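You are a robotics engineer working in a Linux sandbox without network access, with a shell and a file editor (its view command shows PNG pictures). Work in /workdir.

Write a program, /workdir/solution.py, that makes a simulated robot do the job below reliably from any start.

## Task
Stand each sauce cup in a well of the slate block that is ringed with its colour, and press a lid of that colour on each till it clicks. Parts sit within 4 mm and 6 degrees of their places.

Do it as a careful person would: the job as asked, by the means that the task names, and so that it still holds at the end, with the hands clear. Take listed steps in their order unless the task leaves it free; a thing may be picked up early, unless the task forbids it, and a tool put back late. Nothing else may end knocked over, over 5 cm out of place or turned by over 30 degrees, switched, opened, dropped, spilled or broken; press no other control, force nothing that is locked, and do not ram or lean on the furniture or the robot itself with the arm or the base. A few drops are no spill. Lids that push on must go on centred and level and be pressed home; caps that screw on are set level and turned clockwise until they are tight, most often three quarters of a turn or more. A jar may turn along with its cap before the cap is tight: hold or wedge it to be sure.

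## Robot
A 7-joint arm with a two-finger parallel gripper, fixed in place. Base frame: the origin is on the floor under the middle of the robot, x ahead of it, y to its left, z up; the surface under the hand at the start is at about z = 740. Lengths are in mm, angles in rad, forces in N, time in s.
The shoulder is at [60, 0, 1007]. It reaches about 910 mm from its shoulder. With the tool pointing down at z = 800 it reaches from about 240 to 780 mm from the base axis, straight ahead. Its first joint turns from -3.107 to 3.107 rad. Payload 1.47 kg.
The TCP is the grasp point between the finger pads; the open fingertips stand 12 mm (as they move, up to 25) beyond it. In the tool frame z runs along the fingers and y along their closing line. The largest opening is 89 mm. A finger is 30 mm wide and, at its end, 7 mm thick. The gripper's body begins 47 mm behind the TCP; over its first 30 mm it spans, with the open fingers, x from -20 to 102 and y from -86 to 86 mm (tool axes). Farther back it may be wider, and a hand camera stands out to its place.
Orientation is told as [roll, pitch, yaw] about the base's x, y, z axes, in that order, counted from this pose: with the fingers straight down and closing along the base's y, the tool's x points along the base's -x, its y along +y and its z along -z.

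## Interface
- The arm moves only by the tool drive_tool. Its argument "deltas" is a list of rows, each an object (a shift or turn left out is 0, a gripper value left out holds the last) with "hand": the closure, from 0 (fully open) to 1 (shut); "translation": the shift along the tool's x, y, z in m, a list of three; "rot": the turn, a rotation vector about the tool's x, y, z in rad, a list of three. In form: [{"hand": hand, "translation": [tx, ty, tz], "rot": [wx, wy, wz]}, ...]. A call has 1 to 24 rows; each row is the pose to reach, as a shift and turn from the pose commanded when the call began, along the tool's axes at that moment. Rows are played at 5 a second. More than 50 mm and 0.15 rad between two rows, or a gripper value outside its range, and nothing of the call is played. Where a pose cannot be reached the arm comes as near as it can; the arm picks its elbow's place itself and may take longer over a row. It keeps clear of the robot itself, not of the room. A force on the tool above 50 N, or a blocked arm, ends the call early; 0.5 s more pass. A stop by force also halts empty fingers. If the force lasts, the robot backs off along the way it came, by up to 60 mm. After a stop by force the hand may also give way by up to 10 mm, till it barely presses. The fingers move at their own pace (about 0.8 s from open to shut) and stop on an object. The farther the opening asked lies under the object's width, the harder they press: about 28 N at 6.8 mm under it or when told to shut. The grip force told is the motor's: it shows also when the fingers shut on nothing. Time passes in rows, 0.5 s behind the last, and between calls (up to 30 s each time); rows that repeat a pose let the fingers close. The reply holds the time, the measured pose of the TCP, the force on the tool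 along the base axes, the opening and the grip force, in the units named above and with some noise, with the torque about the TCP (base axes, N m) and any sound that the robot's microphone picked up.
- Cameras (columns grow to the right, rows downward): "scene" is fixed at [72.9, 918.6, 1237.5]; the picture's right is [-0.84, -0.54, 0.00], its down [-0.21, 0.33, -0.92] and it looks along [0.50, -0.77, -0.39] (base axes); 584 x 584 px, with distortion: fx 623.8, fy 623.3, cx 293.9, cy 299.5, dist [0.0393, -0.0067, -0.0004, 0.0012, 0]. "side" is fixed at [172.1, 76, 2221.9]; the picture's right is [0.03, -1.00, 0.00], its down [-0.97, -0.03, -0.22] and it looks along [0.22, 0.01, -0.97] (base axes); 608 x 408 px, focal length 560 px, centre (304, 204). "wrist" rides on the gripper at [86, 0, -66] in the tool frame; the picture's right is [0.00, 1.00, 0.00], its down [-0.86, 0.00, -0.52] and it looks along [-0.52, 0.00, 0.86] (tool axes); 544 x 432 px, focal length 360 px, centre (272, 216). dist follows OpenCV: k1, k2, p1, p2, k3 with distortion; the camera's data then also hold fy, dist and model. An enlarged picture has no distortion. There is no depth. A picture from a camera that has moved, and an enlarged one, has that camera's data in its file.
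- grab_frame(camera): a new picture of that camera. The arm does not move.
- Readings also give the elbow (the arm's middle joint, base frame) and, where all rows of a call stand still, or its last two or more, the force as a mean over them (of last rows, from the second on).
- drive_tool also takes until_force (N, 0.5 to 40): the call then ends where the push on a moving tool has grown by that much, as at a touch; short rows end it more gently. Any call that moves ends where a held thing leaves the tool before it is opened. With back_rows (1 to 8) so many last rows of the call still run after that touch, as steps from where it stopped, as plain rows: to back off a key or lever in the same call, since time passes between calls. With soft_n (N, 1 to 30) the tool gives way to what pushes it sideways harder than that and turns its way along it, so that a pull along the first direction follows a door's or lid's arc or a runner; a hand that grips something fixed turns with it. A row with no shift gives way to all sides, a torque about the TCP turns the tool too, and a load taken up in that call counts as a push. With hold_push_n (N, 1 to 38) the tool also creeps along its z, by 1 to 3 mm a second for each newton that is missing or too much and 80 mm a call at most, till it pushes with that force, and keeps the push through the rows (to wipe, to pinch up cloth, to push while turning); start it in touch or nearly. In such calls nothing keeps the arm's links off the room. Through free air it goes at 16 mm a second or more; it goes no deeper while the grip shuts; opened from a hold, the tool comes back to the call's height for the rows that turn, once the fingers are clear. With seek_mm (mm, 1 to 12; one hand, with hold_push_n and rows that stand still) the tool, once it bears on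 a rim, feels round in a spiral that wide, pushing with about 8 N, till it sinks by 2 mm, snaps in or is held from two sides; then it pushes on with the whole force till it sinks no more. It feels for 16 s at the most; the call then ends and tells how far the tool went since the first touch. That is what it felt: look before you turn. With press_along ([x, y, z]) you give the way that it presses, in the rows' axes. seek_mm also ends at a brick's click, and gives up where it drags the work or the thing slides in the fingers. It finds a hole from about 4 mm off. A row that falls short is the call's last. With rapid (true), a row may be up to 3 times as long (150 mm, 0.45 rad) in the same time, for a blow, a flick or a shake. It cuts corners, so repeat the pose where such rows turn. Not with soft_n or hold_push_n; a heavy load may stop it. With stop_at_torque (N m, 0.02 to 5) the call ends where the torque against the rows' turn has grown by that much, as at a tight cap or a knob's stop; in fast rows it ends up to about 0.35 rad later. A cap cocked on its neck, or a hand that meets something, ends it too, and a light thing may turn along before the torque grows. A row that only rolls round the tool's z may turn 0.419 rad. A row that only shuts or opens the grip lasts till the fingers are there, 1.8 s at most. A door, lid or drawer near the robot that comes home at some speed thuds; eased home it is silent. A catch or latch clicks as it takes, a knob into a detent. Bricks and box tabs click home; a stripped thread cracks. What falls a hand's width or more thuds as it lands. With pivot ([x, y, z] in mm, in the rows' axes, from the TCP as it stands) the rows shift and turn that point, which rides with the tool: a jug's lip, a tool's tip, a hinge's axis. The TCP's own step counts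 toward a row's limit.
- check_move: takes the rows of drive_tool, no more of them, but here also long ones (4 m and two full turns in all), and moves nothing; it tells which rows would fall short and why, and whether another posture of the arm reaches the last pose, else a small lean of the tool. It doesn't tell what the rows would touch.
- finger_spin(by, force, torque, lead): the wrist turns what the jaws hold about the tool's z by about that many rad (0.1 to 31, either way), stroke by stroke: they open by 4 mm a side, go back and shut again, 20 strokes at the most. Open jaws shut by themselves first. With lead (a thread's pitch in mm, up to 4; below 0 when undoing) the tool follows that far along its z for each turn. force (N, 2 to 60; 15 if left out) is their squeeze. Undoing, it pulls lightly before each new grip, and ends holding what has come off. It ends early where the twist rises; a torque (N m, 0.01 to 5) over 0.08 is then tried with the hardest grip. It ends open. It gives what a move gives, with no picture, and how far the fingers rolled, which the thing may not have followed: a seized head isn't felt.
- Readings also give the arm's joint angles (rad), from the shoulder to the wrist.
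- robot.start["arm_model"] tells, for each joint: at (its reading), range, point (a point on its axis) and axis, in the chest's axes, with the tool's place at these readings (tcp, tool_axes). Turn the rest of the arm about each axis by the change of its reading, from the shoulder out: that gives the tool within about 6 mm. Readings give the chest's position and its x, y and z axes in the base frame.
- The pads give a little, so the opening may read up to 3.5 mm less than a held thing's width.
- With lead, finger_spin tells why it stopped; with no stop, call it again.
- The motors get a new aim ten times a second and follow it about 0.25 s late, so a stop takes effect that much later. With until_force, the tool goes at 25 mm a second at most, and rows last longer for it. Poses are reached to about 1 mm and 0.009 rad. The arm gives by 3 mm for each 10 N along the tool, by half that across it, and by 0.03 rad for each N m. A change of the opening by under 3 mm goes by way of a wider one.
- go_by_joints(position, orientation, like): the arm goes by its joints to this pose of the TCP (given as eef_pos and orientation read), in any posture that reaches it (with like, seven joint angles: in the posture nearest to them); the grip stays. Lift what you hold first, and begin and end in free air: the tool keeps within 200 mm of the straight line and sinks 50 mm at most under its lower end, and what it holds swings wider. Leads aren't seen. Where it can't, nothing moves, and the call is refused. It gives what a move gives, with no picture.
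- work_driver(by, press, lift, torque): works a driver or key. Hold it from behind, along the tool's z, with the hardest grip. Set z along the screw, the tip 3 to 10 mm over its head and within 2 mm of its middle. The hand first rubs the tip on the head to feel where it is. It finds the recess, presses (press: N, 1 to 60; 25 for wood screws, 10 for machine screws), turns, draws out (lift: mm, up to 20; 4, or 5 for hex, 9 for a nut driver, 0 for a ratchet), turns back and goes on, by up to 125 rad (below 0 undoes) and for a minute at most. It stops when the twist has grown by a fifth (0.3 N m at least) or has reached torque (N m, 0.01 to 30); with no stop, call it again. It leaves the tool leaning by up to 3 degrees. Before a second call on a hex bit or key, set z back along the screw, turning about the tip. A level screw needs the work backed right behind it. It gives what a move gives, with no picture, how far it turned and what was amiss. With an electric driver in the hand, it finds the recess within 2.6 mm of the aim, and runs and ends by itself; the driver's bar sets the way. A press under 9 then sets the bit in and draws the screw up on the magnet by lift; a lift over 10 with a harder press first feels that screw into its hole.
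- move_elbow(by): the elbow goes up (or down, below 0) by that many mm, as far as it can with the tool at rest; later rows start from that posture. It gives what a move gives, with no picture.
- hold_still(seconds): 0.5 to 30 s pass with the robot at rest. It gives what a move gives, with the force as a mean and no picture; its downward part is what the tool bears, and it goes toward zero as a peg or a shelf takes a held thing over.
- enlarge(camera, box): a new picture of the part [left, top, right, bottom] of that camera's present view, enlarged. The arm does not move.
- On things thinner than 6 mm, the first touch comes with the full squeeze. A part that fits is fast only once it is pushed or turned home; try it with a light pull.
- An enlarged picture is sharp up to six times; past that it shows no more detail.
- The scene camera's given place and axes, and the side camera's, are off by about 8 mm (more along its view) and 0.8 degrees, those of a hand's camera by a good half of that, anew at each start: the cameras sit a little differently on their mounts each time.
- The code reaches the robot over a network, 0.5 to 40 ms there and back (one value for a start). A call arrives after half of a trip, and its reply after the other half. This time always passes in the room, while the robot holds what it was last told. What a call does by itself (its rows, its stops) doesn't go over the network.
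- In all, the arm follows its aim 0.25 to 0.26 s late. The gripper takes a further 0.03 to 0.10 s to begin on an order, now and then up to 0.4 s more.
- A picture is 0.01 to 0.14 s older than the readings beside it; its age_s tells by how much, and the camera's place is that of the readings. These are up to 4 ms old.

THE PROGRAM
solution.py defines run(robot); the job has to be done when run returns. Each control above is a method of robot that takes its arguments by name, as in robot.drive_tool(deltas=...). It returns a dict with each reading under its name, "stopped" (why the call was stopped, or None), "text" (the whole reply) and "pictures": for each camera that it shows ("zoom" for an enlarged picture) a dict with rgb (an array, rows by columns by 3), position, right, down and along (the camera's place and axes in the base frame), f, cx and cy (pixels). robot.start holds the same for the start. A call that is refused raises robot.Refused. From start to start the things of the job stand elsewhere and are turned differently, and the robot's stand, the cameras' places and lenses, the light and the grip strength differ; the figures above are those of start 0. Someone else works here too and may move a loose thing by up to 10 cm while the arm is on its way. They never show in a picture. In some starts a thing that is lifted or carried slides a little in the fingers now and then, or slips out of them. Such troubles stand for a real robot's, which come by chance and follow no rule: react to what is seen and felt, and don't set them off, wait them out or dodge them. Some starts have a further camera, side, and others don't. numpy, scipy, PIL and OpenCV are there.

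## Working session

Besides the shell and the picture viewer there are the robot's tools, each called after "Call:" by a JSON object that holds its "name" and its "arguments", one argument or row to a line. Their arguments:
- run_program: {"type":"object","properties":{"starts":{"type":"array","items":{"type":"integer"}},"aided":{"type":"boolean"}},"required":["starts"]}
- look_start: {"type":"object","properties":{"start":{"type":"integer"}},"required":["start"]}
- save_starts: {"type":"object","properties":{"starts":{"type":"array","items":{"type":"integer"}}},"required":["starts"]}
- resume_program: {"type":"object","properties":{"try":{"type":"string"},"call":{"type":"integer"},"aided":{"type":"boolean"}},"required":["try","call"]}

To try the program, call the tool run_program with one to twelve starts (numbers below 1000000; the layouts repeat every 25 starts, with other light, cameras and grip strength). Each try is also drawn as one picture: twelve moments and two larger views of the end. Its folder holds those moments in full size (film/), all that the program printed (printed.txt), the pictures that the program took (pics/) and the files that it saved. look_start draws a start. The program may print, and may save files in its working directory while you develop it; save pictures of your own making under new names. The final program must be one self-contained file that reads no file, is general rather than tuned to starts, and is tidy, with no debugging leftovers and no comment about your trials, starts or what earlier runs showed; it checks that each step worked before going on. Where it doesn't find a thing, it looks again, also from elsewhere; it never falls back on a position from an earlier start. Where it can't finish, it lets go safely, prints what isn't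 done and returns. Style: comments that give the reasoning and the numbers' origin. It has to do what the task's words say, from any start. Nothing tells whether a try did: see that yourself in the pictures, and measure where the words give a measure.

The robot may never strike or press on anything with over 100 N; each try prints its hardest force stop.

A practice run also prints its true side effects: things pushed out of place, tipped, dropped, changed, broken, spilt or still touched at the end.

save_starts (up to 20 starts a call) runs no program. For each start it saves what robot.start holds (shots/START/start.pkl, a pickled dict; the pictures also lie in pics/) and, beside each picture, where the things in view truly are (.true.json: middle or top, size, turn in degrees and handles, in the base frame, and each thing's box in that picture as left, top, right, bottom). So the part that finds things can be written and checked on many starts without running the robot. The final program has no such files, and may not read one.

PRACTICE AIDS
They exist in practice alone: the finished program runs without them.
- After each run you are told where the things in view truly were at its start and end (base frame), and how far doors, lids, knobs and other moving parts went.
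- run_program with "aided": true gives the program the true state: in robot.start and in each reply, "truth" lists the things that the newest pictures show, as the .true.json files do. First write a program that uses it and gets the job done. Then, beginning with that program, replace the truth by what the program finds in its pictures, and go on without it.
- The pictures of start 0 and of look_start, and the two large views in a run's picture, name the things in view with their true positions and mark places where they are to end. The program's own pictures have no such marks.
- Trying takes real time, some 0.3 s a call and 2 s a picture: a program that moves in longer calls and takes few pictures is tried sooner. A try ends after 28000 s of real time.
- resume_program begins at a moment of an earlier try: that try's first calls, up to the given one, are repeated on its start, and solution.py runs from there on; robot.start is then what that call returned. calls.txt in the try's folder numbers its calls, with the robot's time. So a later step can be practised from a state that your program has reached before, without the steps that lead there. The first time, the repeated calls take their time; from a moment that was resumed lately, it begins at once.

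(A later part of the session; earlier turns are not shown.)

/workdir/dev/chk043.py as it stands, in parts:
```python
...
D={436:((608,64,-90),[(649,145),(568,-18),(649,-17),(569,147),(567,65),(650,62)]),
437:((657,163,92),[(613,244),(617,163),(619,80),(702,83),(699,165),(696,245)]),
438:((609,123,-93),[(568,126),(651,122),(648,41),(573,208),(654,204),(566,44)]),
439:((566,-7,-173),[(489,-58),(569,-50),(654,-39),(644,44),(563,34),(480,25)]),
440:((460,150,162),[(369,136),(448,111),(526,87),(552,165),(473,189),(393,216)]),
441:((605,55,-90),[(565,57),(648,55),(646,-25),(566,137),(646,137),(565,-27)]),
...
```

View /workdir/dev/s2.png

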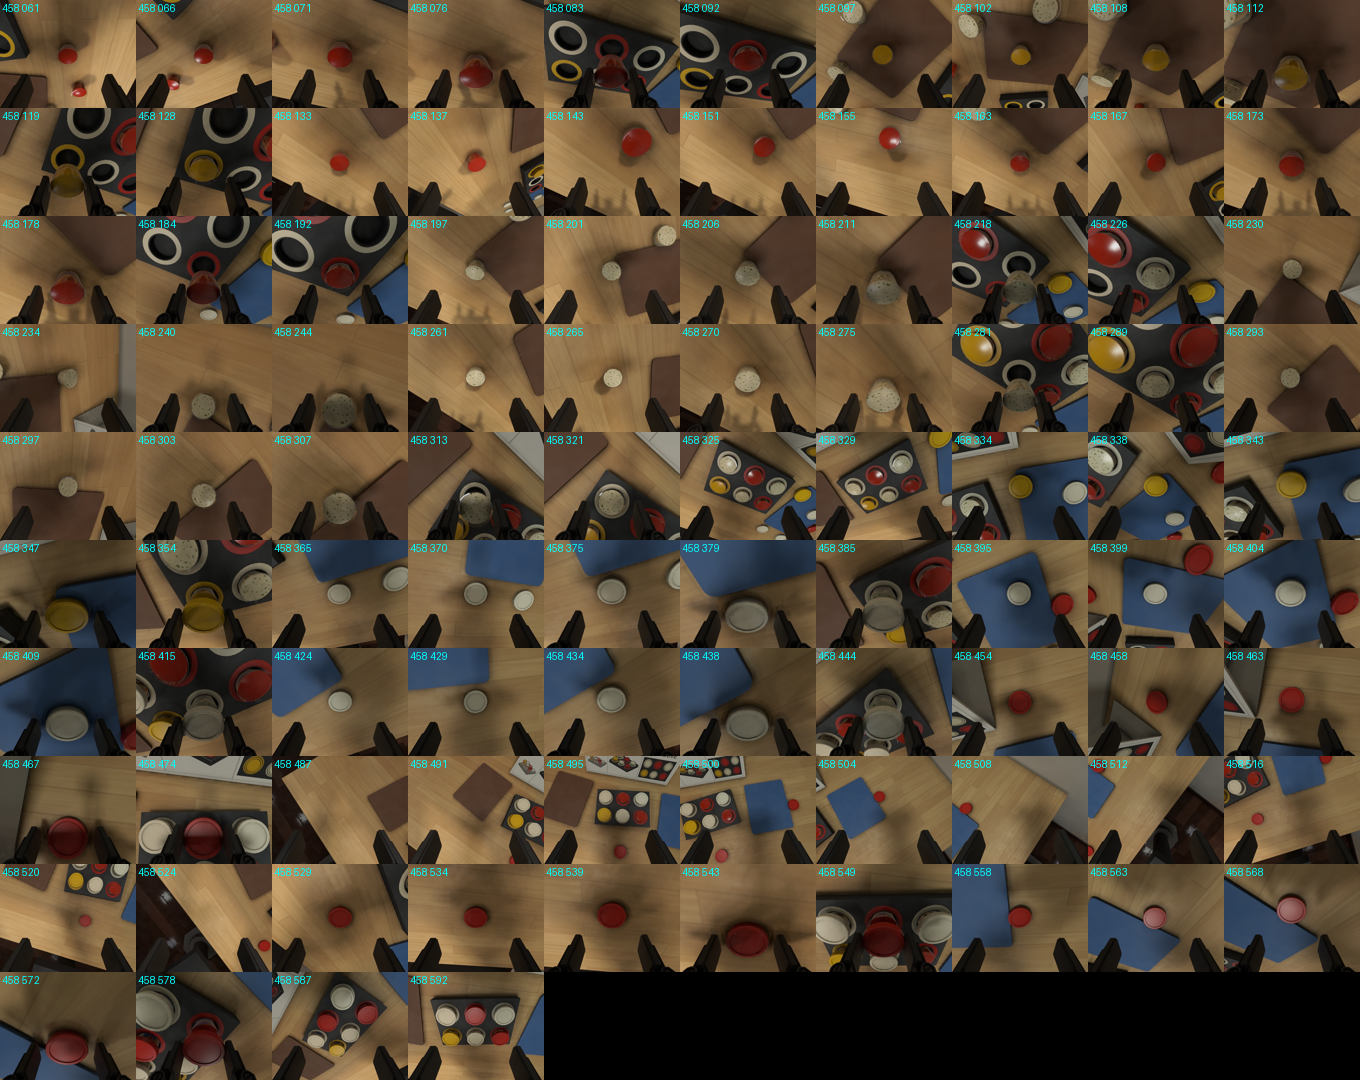

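View /workdir/dev/s1.png

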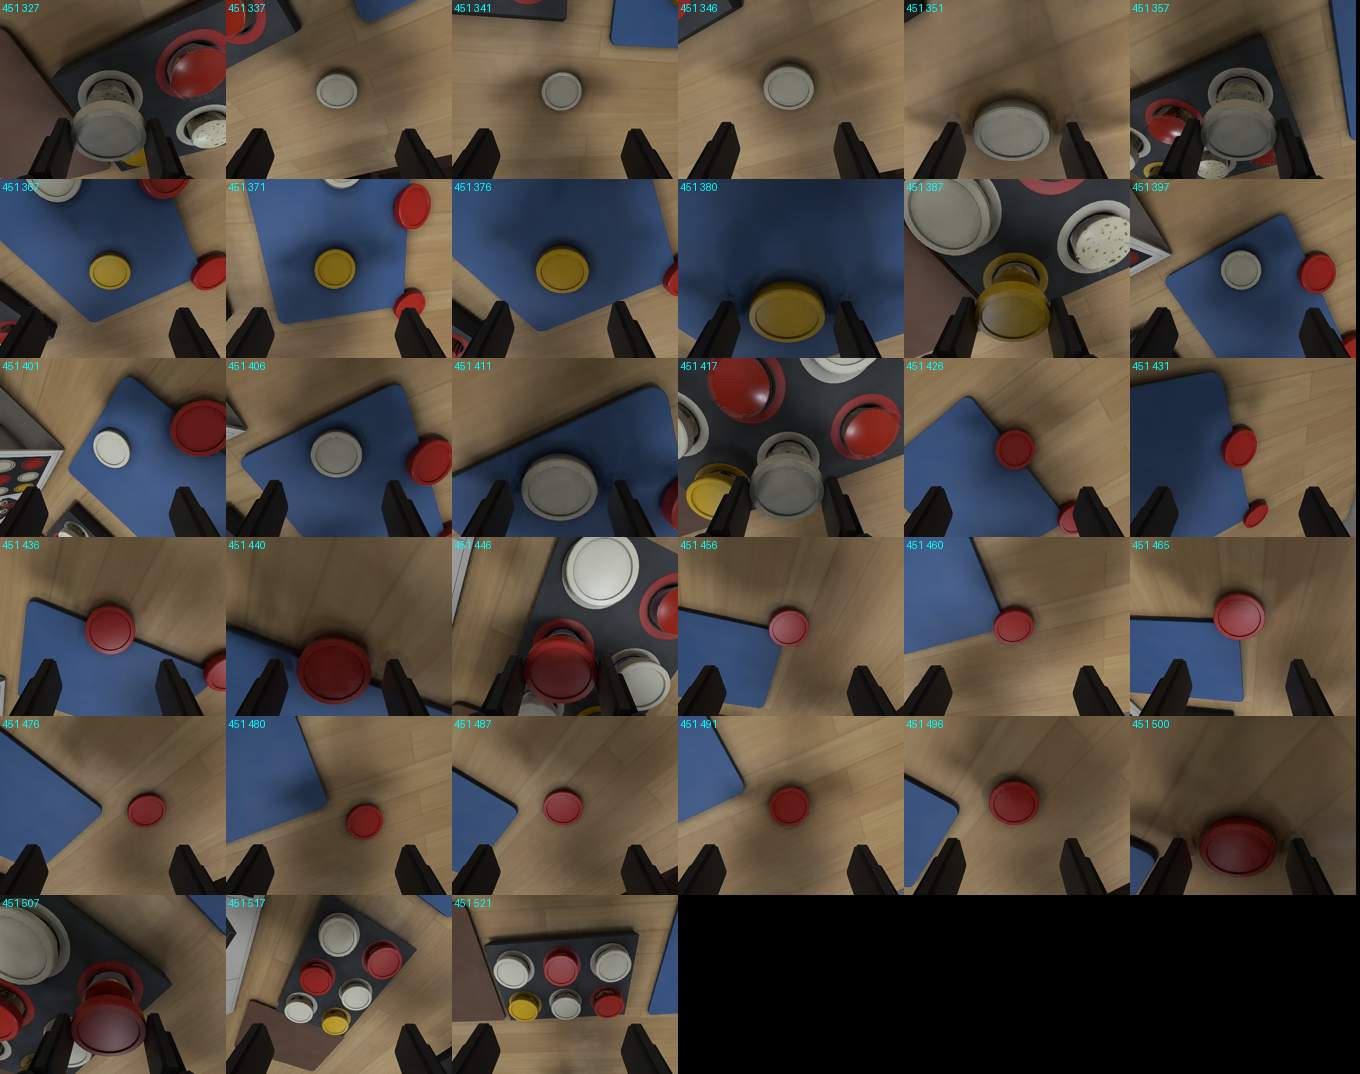

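```bash
cd /workdir; cat > dev/ends043.py <<'E'
import numpy as np
exec(open('/workdir/dev/chk043.py').read().split('for s,')[0])
D.update({448:((607,13,-95),[(642,-73),(650,10),(656,92),(576,99),(567,17),(560,-65)]),
449:((609,-43,-88),[(567,-46),(651,-40),(653,-123),(567,38),(648,39),(571,-128)]),
450:((523,78,172),[(437,47),(448,130),(600,26),(610,108),(528,118),(518,38)]),
451:((592,-25,-88),[(552,-27),(632,-23),(636,-106),(551,55),(631,59),(552,-108)]),
452:((605,55,-90),[(646,-27),(648,56),(647,137),(566,137),(564,56),(563,-25)]),
453:((605,55,-90),[(646,-27),(647,55),(648,138),(566,138),(566,56),(566,-26)]),
454:((604,86,-87),[(563,84),(569,2),(650,5),(561,167),(641,169),(646,89)]),
455:((605,5,-90),[(566,4),(648,6),(648,-76),(566,86),(648,88),(565,-77)]),
456:((655,5,-90),[(612,7),(696,5),(698,-78),(616,88),(697,86),(616,-77)]),
457:((416,122,18),[(428,83),(403,162),(325,136),(352,59),(482,187),(508,110)]),
458:((656,66,-83),[(687,153),(626,-19),(707,-10),(607,143),(616,63),(698,72)]),
459:((535,10,161),[(599,-55),(474,77),(446,-1),(628,23),(550,50),(524,-27)]),
460:((503,-30,156),[(521,8),(446,40),(413,-34),(596,-26),(562,-99),(489,-67)])})
def errs(b,cups):
    x,y,a=b; a=np.radians(a);R=np.array([[np.cos(a),-np.sin(a)],[np.sin(a),np.cos(a)]])
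    L=(np.array(cups)-[x,y])@R; W=np.c_[np.round(L[:,0]/82)*82,np.sign(L[:,1])*41]
    return (L-W)@R.T
if __name__=='__main__':
    E=np.array([errs(*v) for v in D.values()])
    print('mean',E.mean((0,1)).round(2),'sd',E.std((0,1)).round(2)); print('by cup',E.mean(0).round(1).tolist())
    r=np.linalg.norm(E,axis=2).ravel(); print(np.percentile(r,[50,90,99,100]).round(2))
E
python3 dev/ends043.py; cat src/p4_scene.py; grep -n "CUP_\|LID_" src/p3_parts.py | head -20
```

```text
mean [0.93 0.34] sd [1.04 0.93]
by cup [[0.3, 0.0], [0.9, 0.4], [1.0, 0.5], [1.7, 0.4], [0.8, 0.3], [0.8, 0.4]]
[1.5  2.36 3.14 3.54]


# --------------------------------------------------------------------------- what stands where

CLEAR_SPOT = 0.42       # parts give spots of 0.7 and more, the block's rings about 0.35
CLUTTER_HEIGHT = 57.0   # the tallest that a part gets off the block: a cup that lies on a board
SEAT_HEIGHT = {"cup": BLOCK_SIZE[2] - WELL_DEPTH,
               "lid": BLOCK_SIZE[2] - WELL_DEPTH + HEIGHT["cup"] - LID_OVERLAP}
MOST_OFFSET, MOST_TILT = 4.0, np.radians(6)     # from the task
# Where a fallen lid has room to lie flat: halfway between wells, and 8 mm within the block's
# edge. Each y axis runs between two wells.
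POCKETS = ([level_pose(x, y, RING_HEIGHT) for x in (-41, 41) for y in (-77, 0, 77)]
           + [level_pose(x, 0, RING_HEIGHT, np.pi / 2) for x in (-117, 117)])


class Scene:
    """What is known of the table and the things on it."""

    def __init__(self):
        self.table = TABLE_GUESS
        self.tabletop = np.zeros((0, 2))
        self.block = self.leaflet = None
        self.boards = []
        self.rings = []         # the colour of each well
        self.loose = []         # the parts that are not in their places yet
        self.placed = set()     # the kind and well of those that are
        self.stands = WELLS.copy()      # where in the block's axes each cup was last seen

    def seat(self, kind, well):
        """Where a part belongs. A cup has play in its well, so a lid's place follows the cup."""
        x, y, _ = self.stands[well] if kind == "lid" else WELLS[well]
        return self.block.then(level_pose(x, y, SEAT_HEIGHT[kind]))

    def placed_part(self, kind, well):
        x, y, _ = self.stands[well]
        return Part(kind, self.rings[well], self.block.then(level_pose(x, y, SEAT_HEIGHT[kind])))

    def placed_parts(self):
        return [self.placed_part(*key) for key in self.placed]

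    def all_parts(self):
        return self.loose + self.placed_parts()

    def open_wells(self, kind, colour=None):
        """The wells that wait for such a part."""
        return [well for well, ring in enumerate(self.rings)
                if colour in (None, ring) and (kind, well) not in self.placed
                and (kind == "cup" or ("cup", well) in self.placed)]

    def sits_in(self, part, well):
        """Counts from the well's middle, since a cup may slide right across its play."""
        home = self.block.outer(WELLS[well] + UP * SEAT_HEIGHT[part.kind])
        return length(part.pose.pos - home) < MOST_OFFSET and part.tilt < MOST_TILT

    def locate_cup(self, part, well):
        """Notes where the cup stands in its well, as shown by itself or by its lid."""
        self.stands[well] = self.block.inner(part.face)

    def note_placed(self, part, well):
        self.forget(part)
        self.placed.add((part.kind, well))

    def strike_off(self, kind, well):
        """Counts a placed part as loose again, so that it gets a close look."""
        self.loose.append(self.placed_part(kind, well))
        self.placed.remove((kind, well))

    def over_block(self, place):
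        return clearance([[*place[:2], self.table]], [slab(self.block, BLOCK_SIZE)]) < 0

    def pocket_near(self, place):
        return min(map(self.block.then, POCKETS), key=lambda pocket: length(pocket.pos - place))

    def forget(self, part):
        self.loose = [other for other in self.loose if other is not part]

    def within_table(self, place):
        """How far a place lies within the table's edge."""
        return cv2.pointPolygonTest(self.tabletop, (float(place[0]), float(place[1])), True)

    def mask_leaflet(self, view):
        """The leaflet shows printed cups and lids, which must not be taken for real ones."""
        if self.leaflet is not None:
            depth, width, height = LEAFLET_SIZE
            profile = np.vstack([np.linspace((0, 0), (LEAFLET_SLOPE, height), 12), (depth, 0)])
            points = self.leaflet.outer([(x, y, z) for x, z in profile
                                         for y in np.linspace(-width / 2, width / 2, 12)])
            points = points[view.pose.inner(points)[:, 2] > 20]
            if len(points):
                view.hide(points, 3)

    def _bounds(self, floor, margin):
        """The table up to that height over it, and the leaflet's sheet, prop and foot."""
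        bounds = [slab(level_pose(z=self.table), (4000, 4000, floor))]
        if self.leaflet is not None:
            depth, width, height = LEAFLET_SIZE
            slant, extent = np.arctan2(LEAFLET_SLOPE, height), np.hypot(LEAFLET_SLOPE, height)
            sheet = self.leaflet.then(Pose(np.zeros(3), turn([0, slant, 0])))
            # The sheet counts as so thick that it cannot slip between the hand's points.
            for thickness, half in ((20, width / 2), (depth, LEAFLET_PROP / 2)):
                bounds.append(Box(sheet, np.array([0, -half, 0]) - margin,
                                  np.array([thickness, half, extent]) + margin))
            foot = self.leaflet.then(level_pose(depth / 2))
            bounds.append(slab(foot, (depth, width, LEAFLET_FOOT)))
        return bounds

    def clutter(self):
        """How high over the table parts may reach."""
        return max([CLUTTER_HEIGHT] + [p.skin[:, 2].max() - self.table for p in self.loose
                                       if self.over_block(p.middle)])

    def airspace(self):
        """The obstacles on the way. Parts get moved unseen, so any spot may hold one."""
        return self._bounds(self.clutter(), 6)

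    def obstacles(self, margin, but=None):
        """All that stands about, wider by the margin."""
        return (self._bounds(0, margin + 3) + [slab(self.block, BLOCK_SIZE, margin)]
                + [slab(board, BOARD_SIZE, margin / 2) for board in self.boards]
                + [Drum(p.pose, RADIUS[p.kind] + margin, HEIGHT[p.kind])
                   for p in self.all_parts() if p is not but])

    def track_block(self, views):
        """Measures the block afresh near its last place; tells whether it is there."""
        views = [v.without(self.all_parts()) for v in views]
        return self._accept_block(views, fit_block(views, self.block))

    def refind_block(self, views):
        """Looks for the block all over the table. Only the colours tell its two ends apart."""
        rough = find_block(views, self.table)
        return rough is not None and self._accept_block(views, max(
            (fit_block(views, rough.then(level_pose(yaw=yaw))) for yaw in (0, np.pi)),
            key=lambda found: ring_match(views, found.pose, self.rings)))

    def _accept_block(self, views, found):
        good = found.score > LIKELY and ring_match(views, found.pose, self.rings) > LIKELY
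        if good:
            self.block = found.pose
            self.loose = [p for p in self.loose if not any(
                p.matches(placed, 2 * MOST_OFFSET, MOST_TILT) for placed in self.placed_parts())]
        return good

    def fit_seated(self, views, kind, colour, well):
        """The fit of a part that is held level and at its height by the well."""
        guess = Part(kind, colour, self.seat(kind, well))
        return best_fit(views, [guess], doubt=(3, 3, 0.3, 0.03, 0.03, 0))

    def take_stock(self, views, least=CLEAR_SPOT):
        """Brings the list of loose parts up to date wherever the views show the table."""
        known, self.loose = self.loose, []
        for part in known:
            seen_by = showing(views, part.skin)
            if seen_by:
                again = best_fit(seen_by, tilted_guesses(part, 0.2))
                self._identify(seen_by, part.colour, part.middle, [again])
            else:
                self.loose.append(part)
        for colour, place in coloured_spots(views, self.table + 22, least):
            seen_by = showing(views, place + circle(RADIUS["cup"], 0, 12))
            if (seen_by and self.within_table(place) > 10
                    and seen_by[0].without(self.all_parts()).sees(place)):
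                self._identify(seen_by, colour, place, [])

    def _identify(self, views, colour, place, expected):
        """A cup that slips from the fingers may also have dropped right into a well."""
        seated = [self.fit_seated(views, "cup", colour, well) for well in self.open_wells("cup")
                  if length(self.seat("cup", well).pos - place) < WELL_PITCH / 2]
        self._enter(views, *recognise(views, colour, place, self.table, expected + seated))

    def _enter(self, views, part, score):
        """Lists a part, unless its fit is poor or sinks into the table or another part."""
        sunk = self.table - part.skin[:, 2].min()
        if (score < SURE or sunk > 10 or not is_filled(views, part)
                or any(map(part.overlaps, self.all_parts()))):
            return
        wells = [w for w in self.open_wells("cup", part.colour)
                 if part.kind == "cup" and self.sits_in(part, w)]
        if wells:
            self.locate_cup(part, wells[0])
            self.note_placed(part, wells[0])
        else:
            self.loose.append(part._replace(pose=part.pose.shifted(UP * max(sunk, 0))))
5:SAUCE_TOP, CUP_FOOT = (22.15, 29.4), (18.5, 1.2)
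6:LID_TOP, LID_FOOT = (28.1, 8.4), (28.1, 0.2)
7:RECESS_TOP, RECESS_FOOT, LID_MOUTH = (23.0, 9.5), (22.0, 7.7), (25.2, 0.0)
8:ENDS = {"cup": (CUP_FOOT, SAUCE_TOP), "lid": (LID_FOOT, LID_TOP)}
10:LYING_TILT = np.pi / 2 - np.arctan2(RADIUS["cup"] - CUP_FOOT[0], HEIGHT["cup"])
93:        edges.append(circle_edge(*LID_MOUTH, 56))
```

```bash
cd /workdir; cmp solution.py runs/045_start460/solution.py && cmp solution.py runs/043_start436/solution.py && echo "same as tested"; grep -n -i -E "open\(|imread|imwrite|pickle|truth|sleep|debug|todo|\btrial|\bstarts?\b [0-9]|earlier run|print\(" solution.py; python3 - <<'E'
import ast,re,collections
s=open('/workdir/solution.py').read(); t=ast.parse(s)
used=collections.Counter()
defs=set()
for n in ast.walk(t):
    if isinstance(n,ast.Name):
        if isinstance(n.ctx,ast.Load): used[n.id]+=1
        else: defs.add(n.id)
    elif isinstance(n,ast.Attribute):
        if isinstance(n.ctx,ast.Load): used[n.attr]+=1
        else: defs.add(n.attr)
    elif isinstance(n,(ast.FunctionDef,ast.ClassDef)): defs.add(n.name)
    elif isinstance(n,ast.alias): defs.add(n.asname or n.name)
print('unused:',sorted(d for d in defs if not used[d]), 'lines',s.count('\n'))
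E
```

```text
same as tested
1889:            print(f"Setback: {why}.")
1915:    print("Not in place: " + ", ".join(undone) + "." if undone
unused: ['_', '__init__', '__str__', 'run'] lines 1916
```

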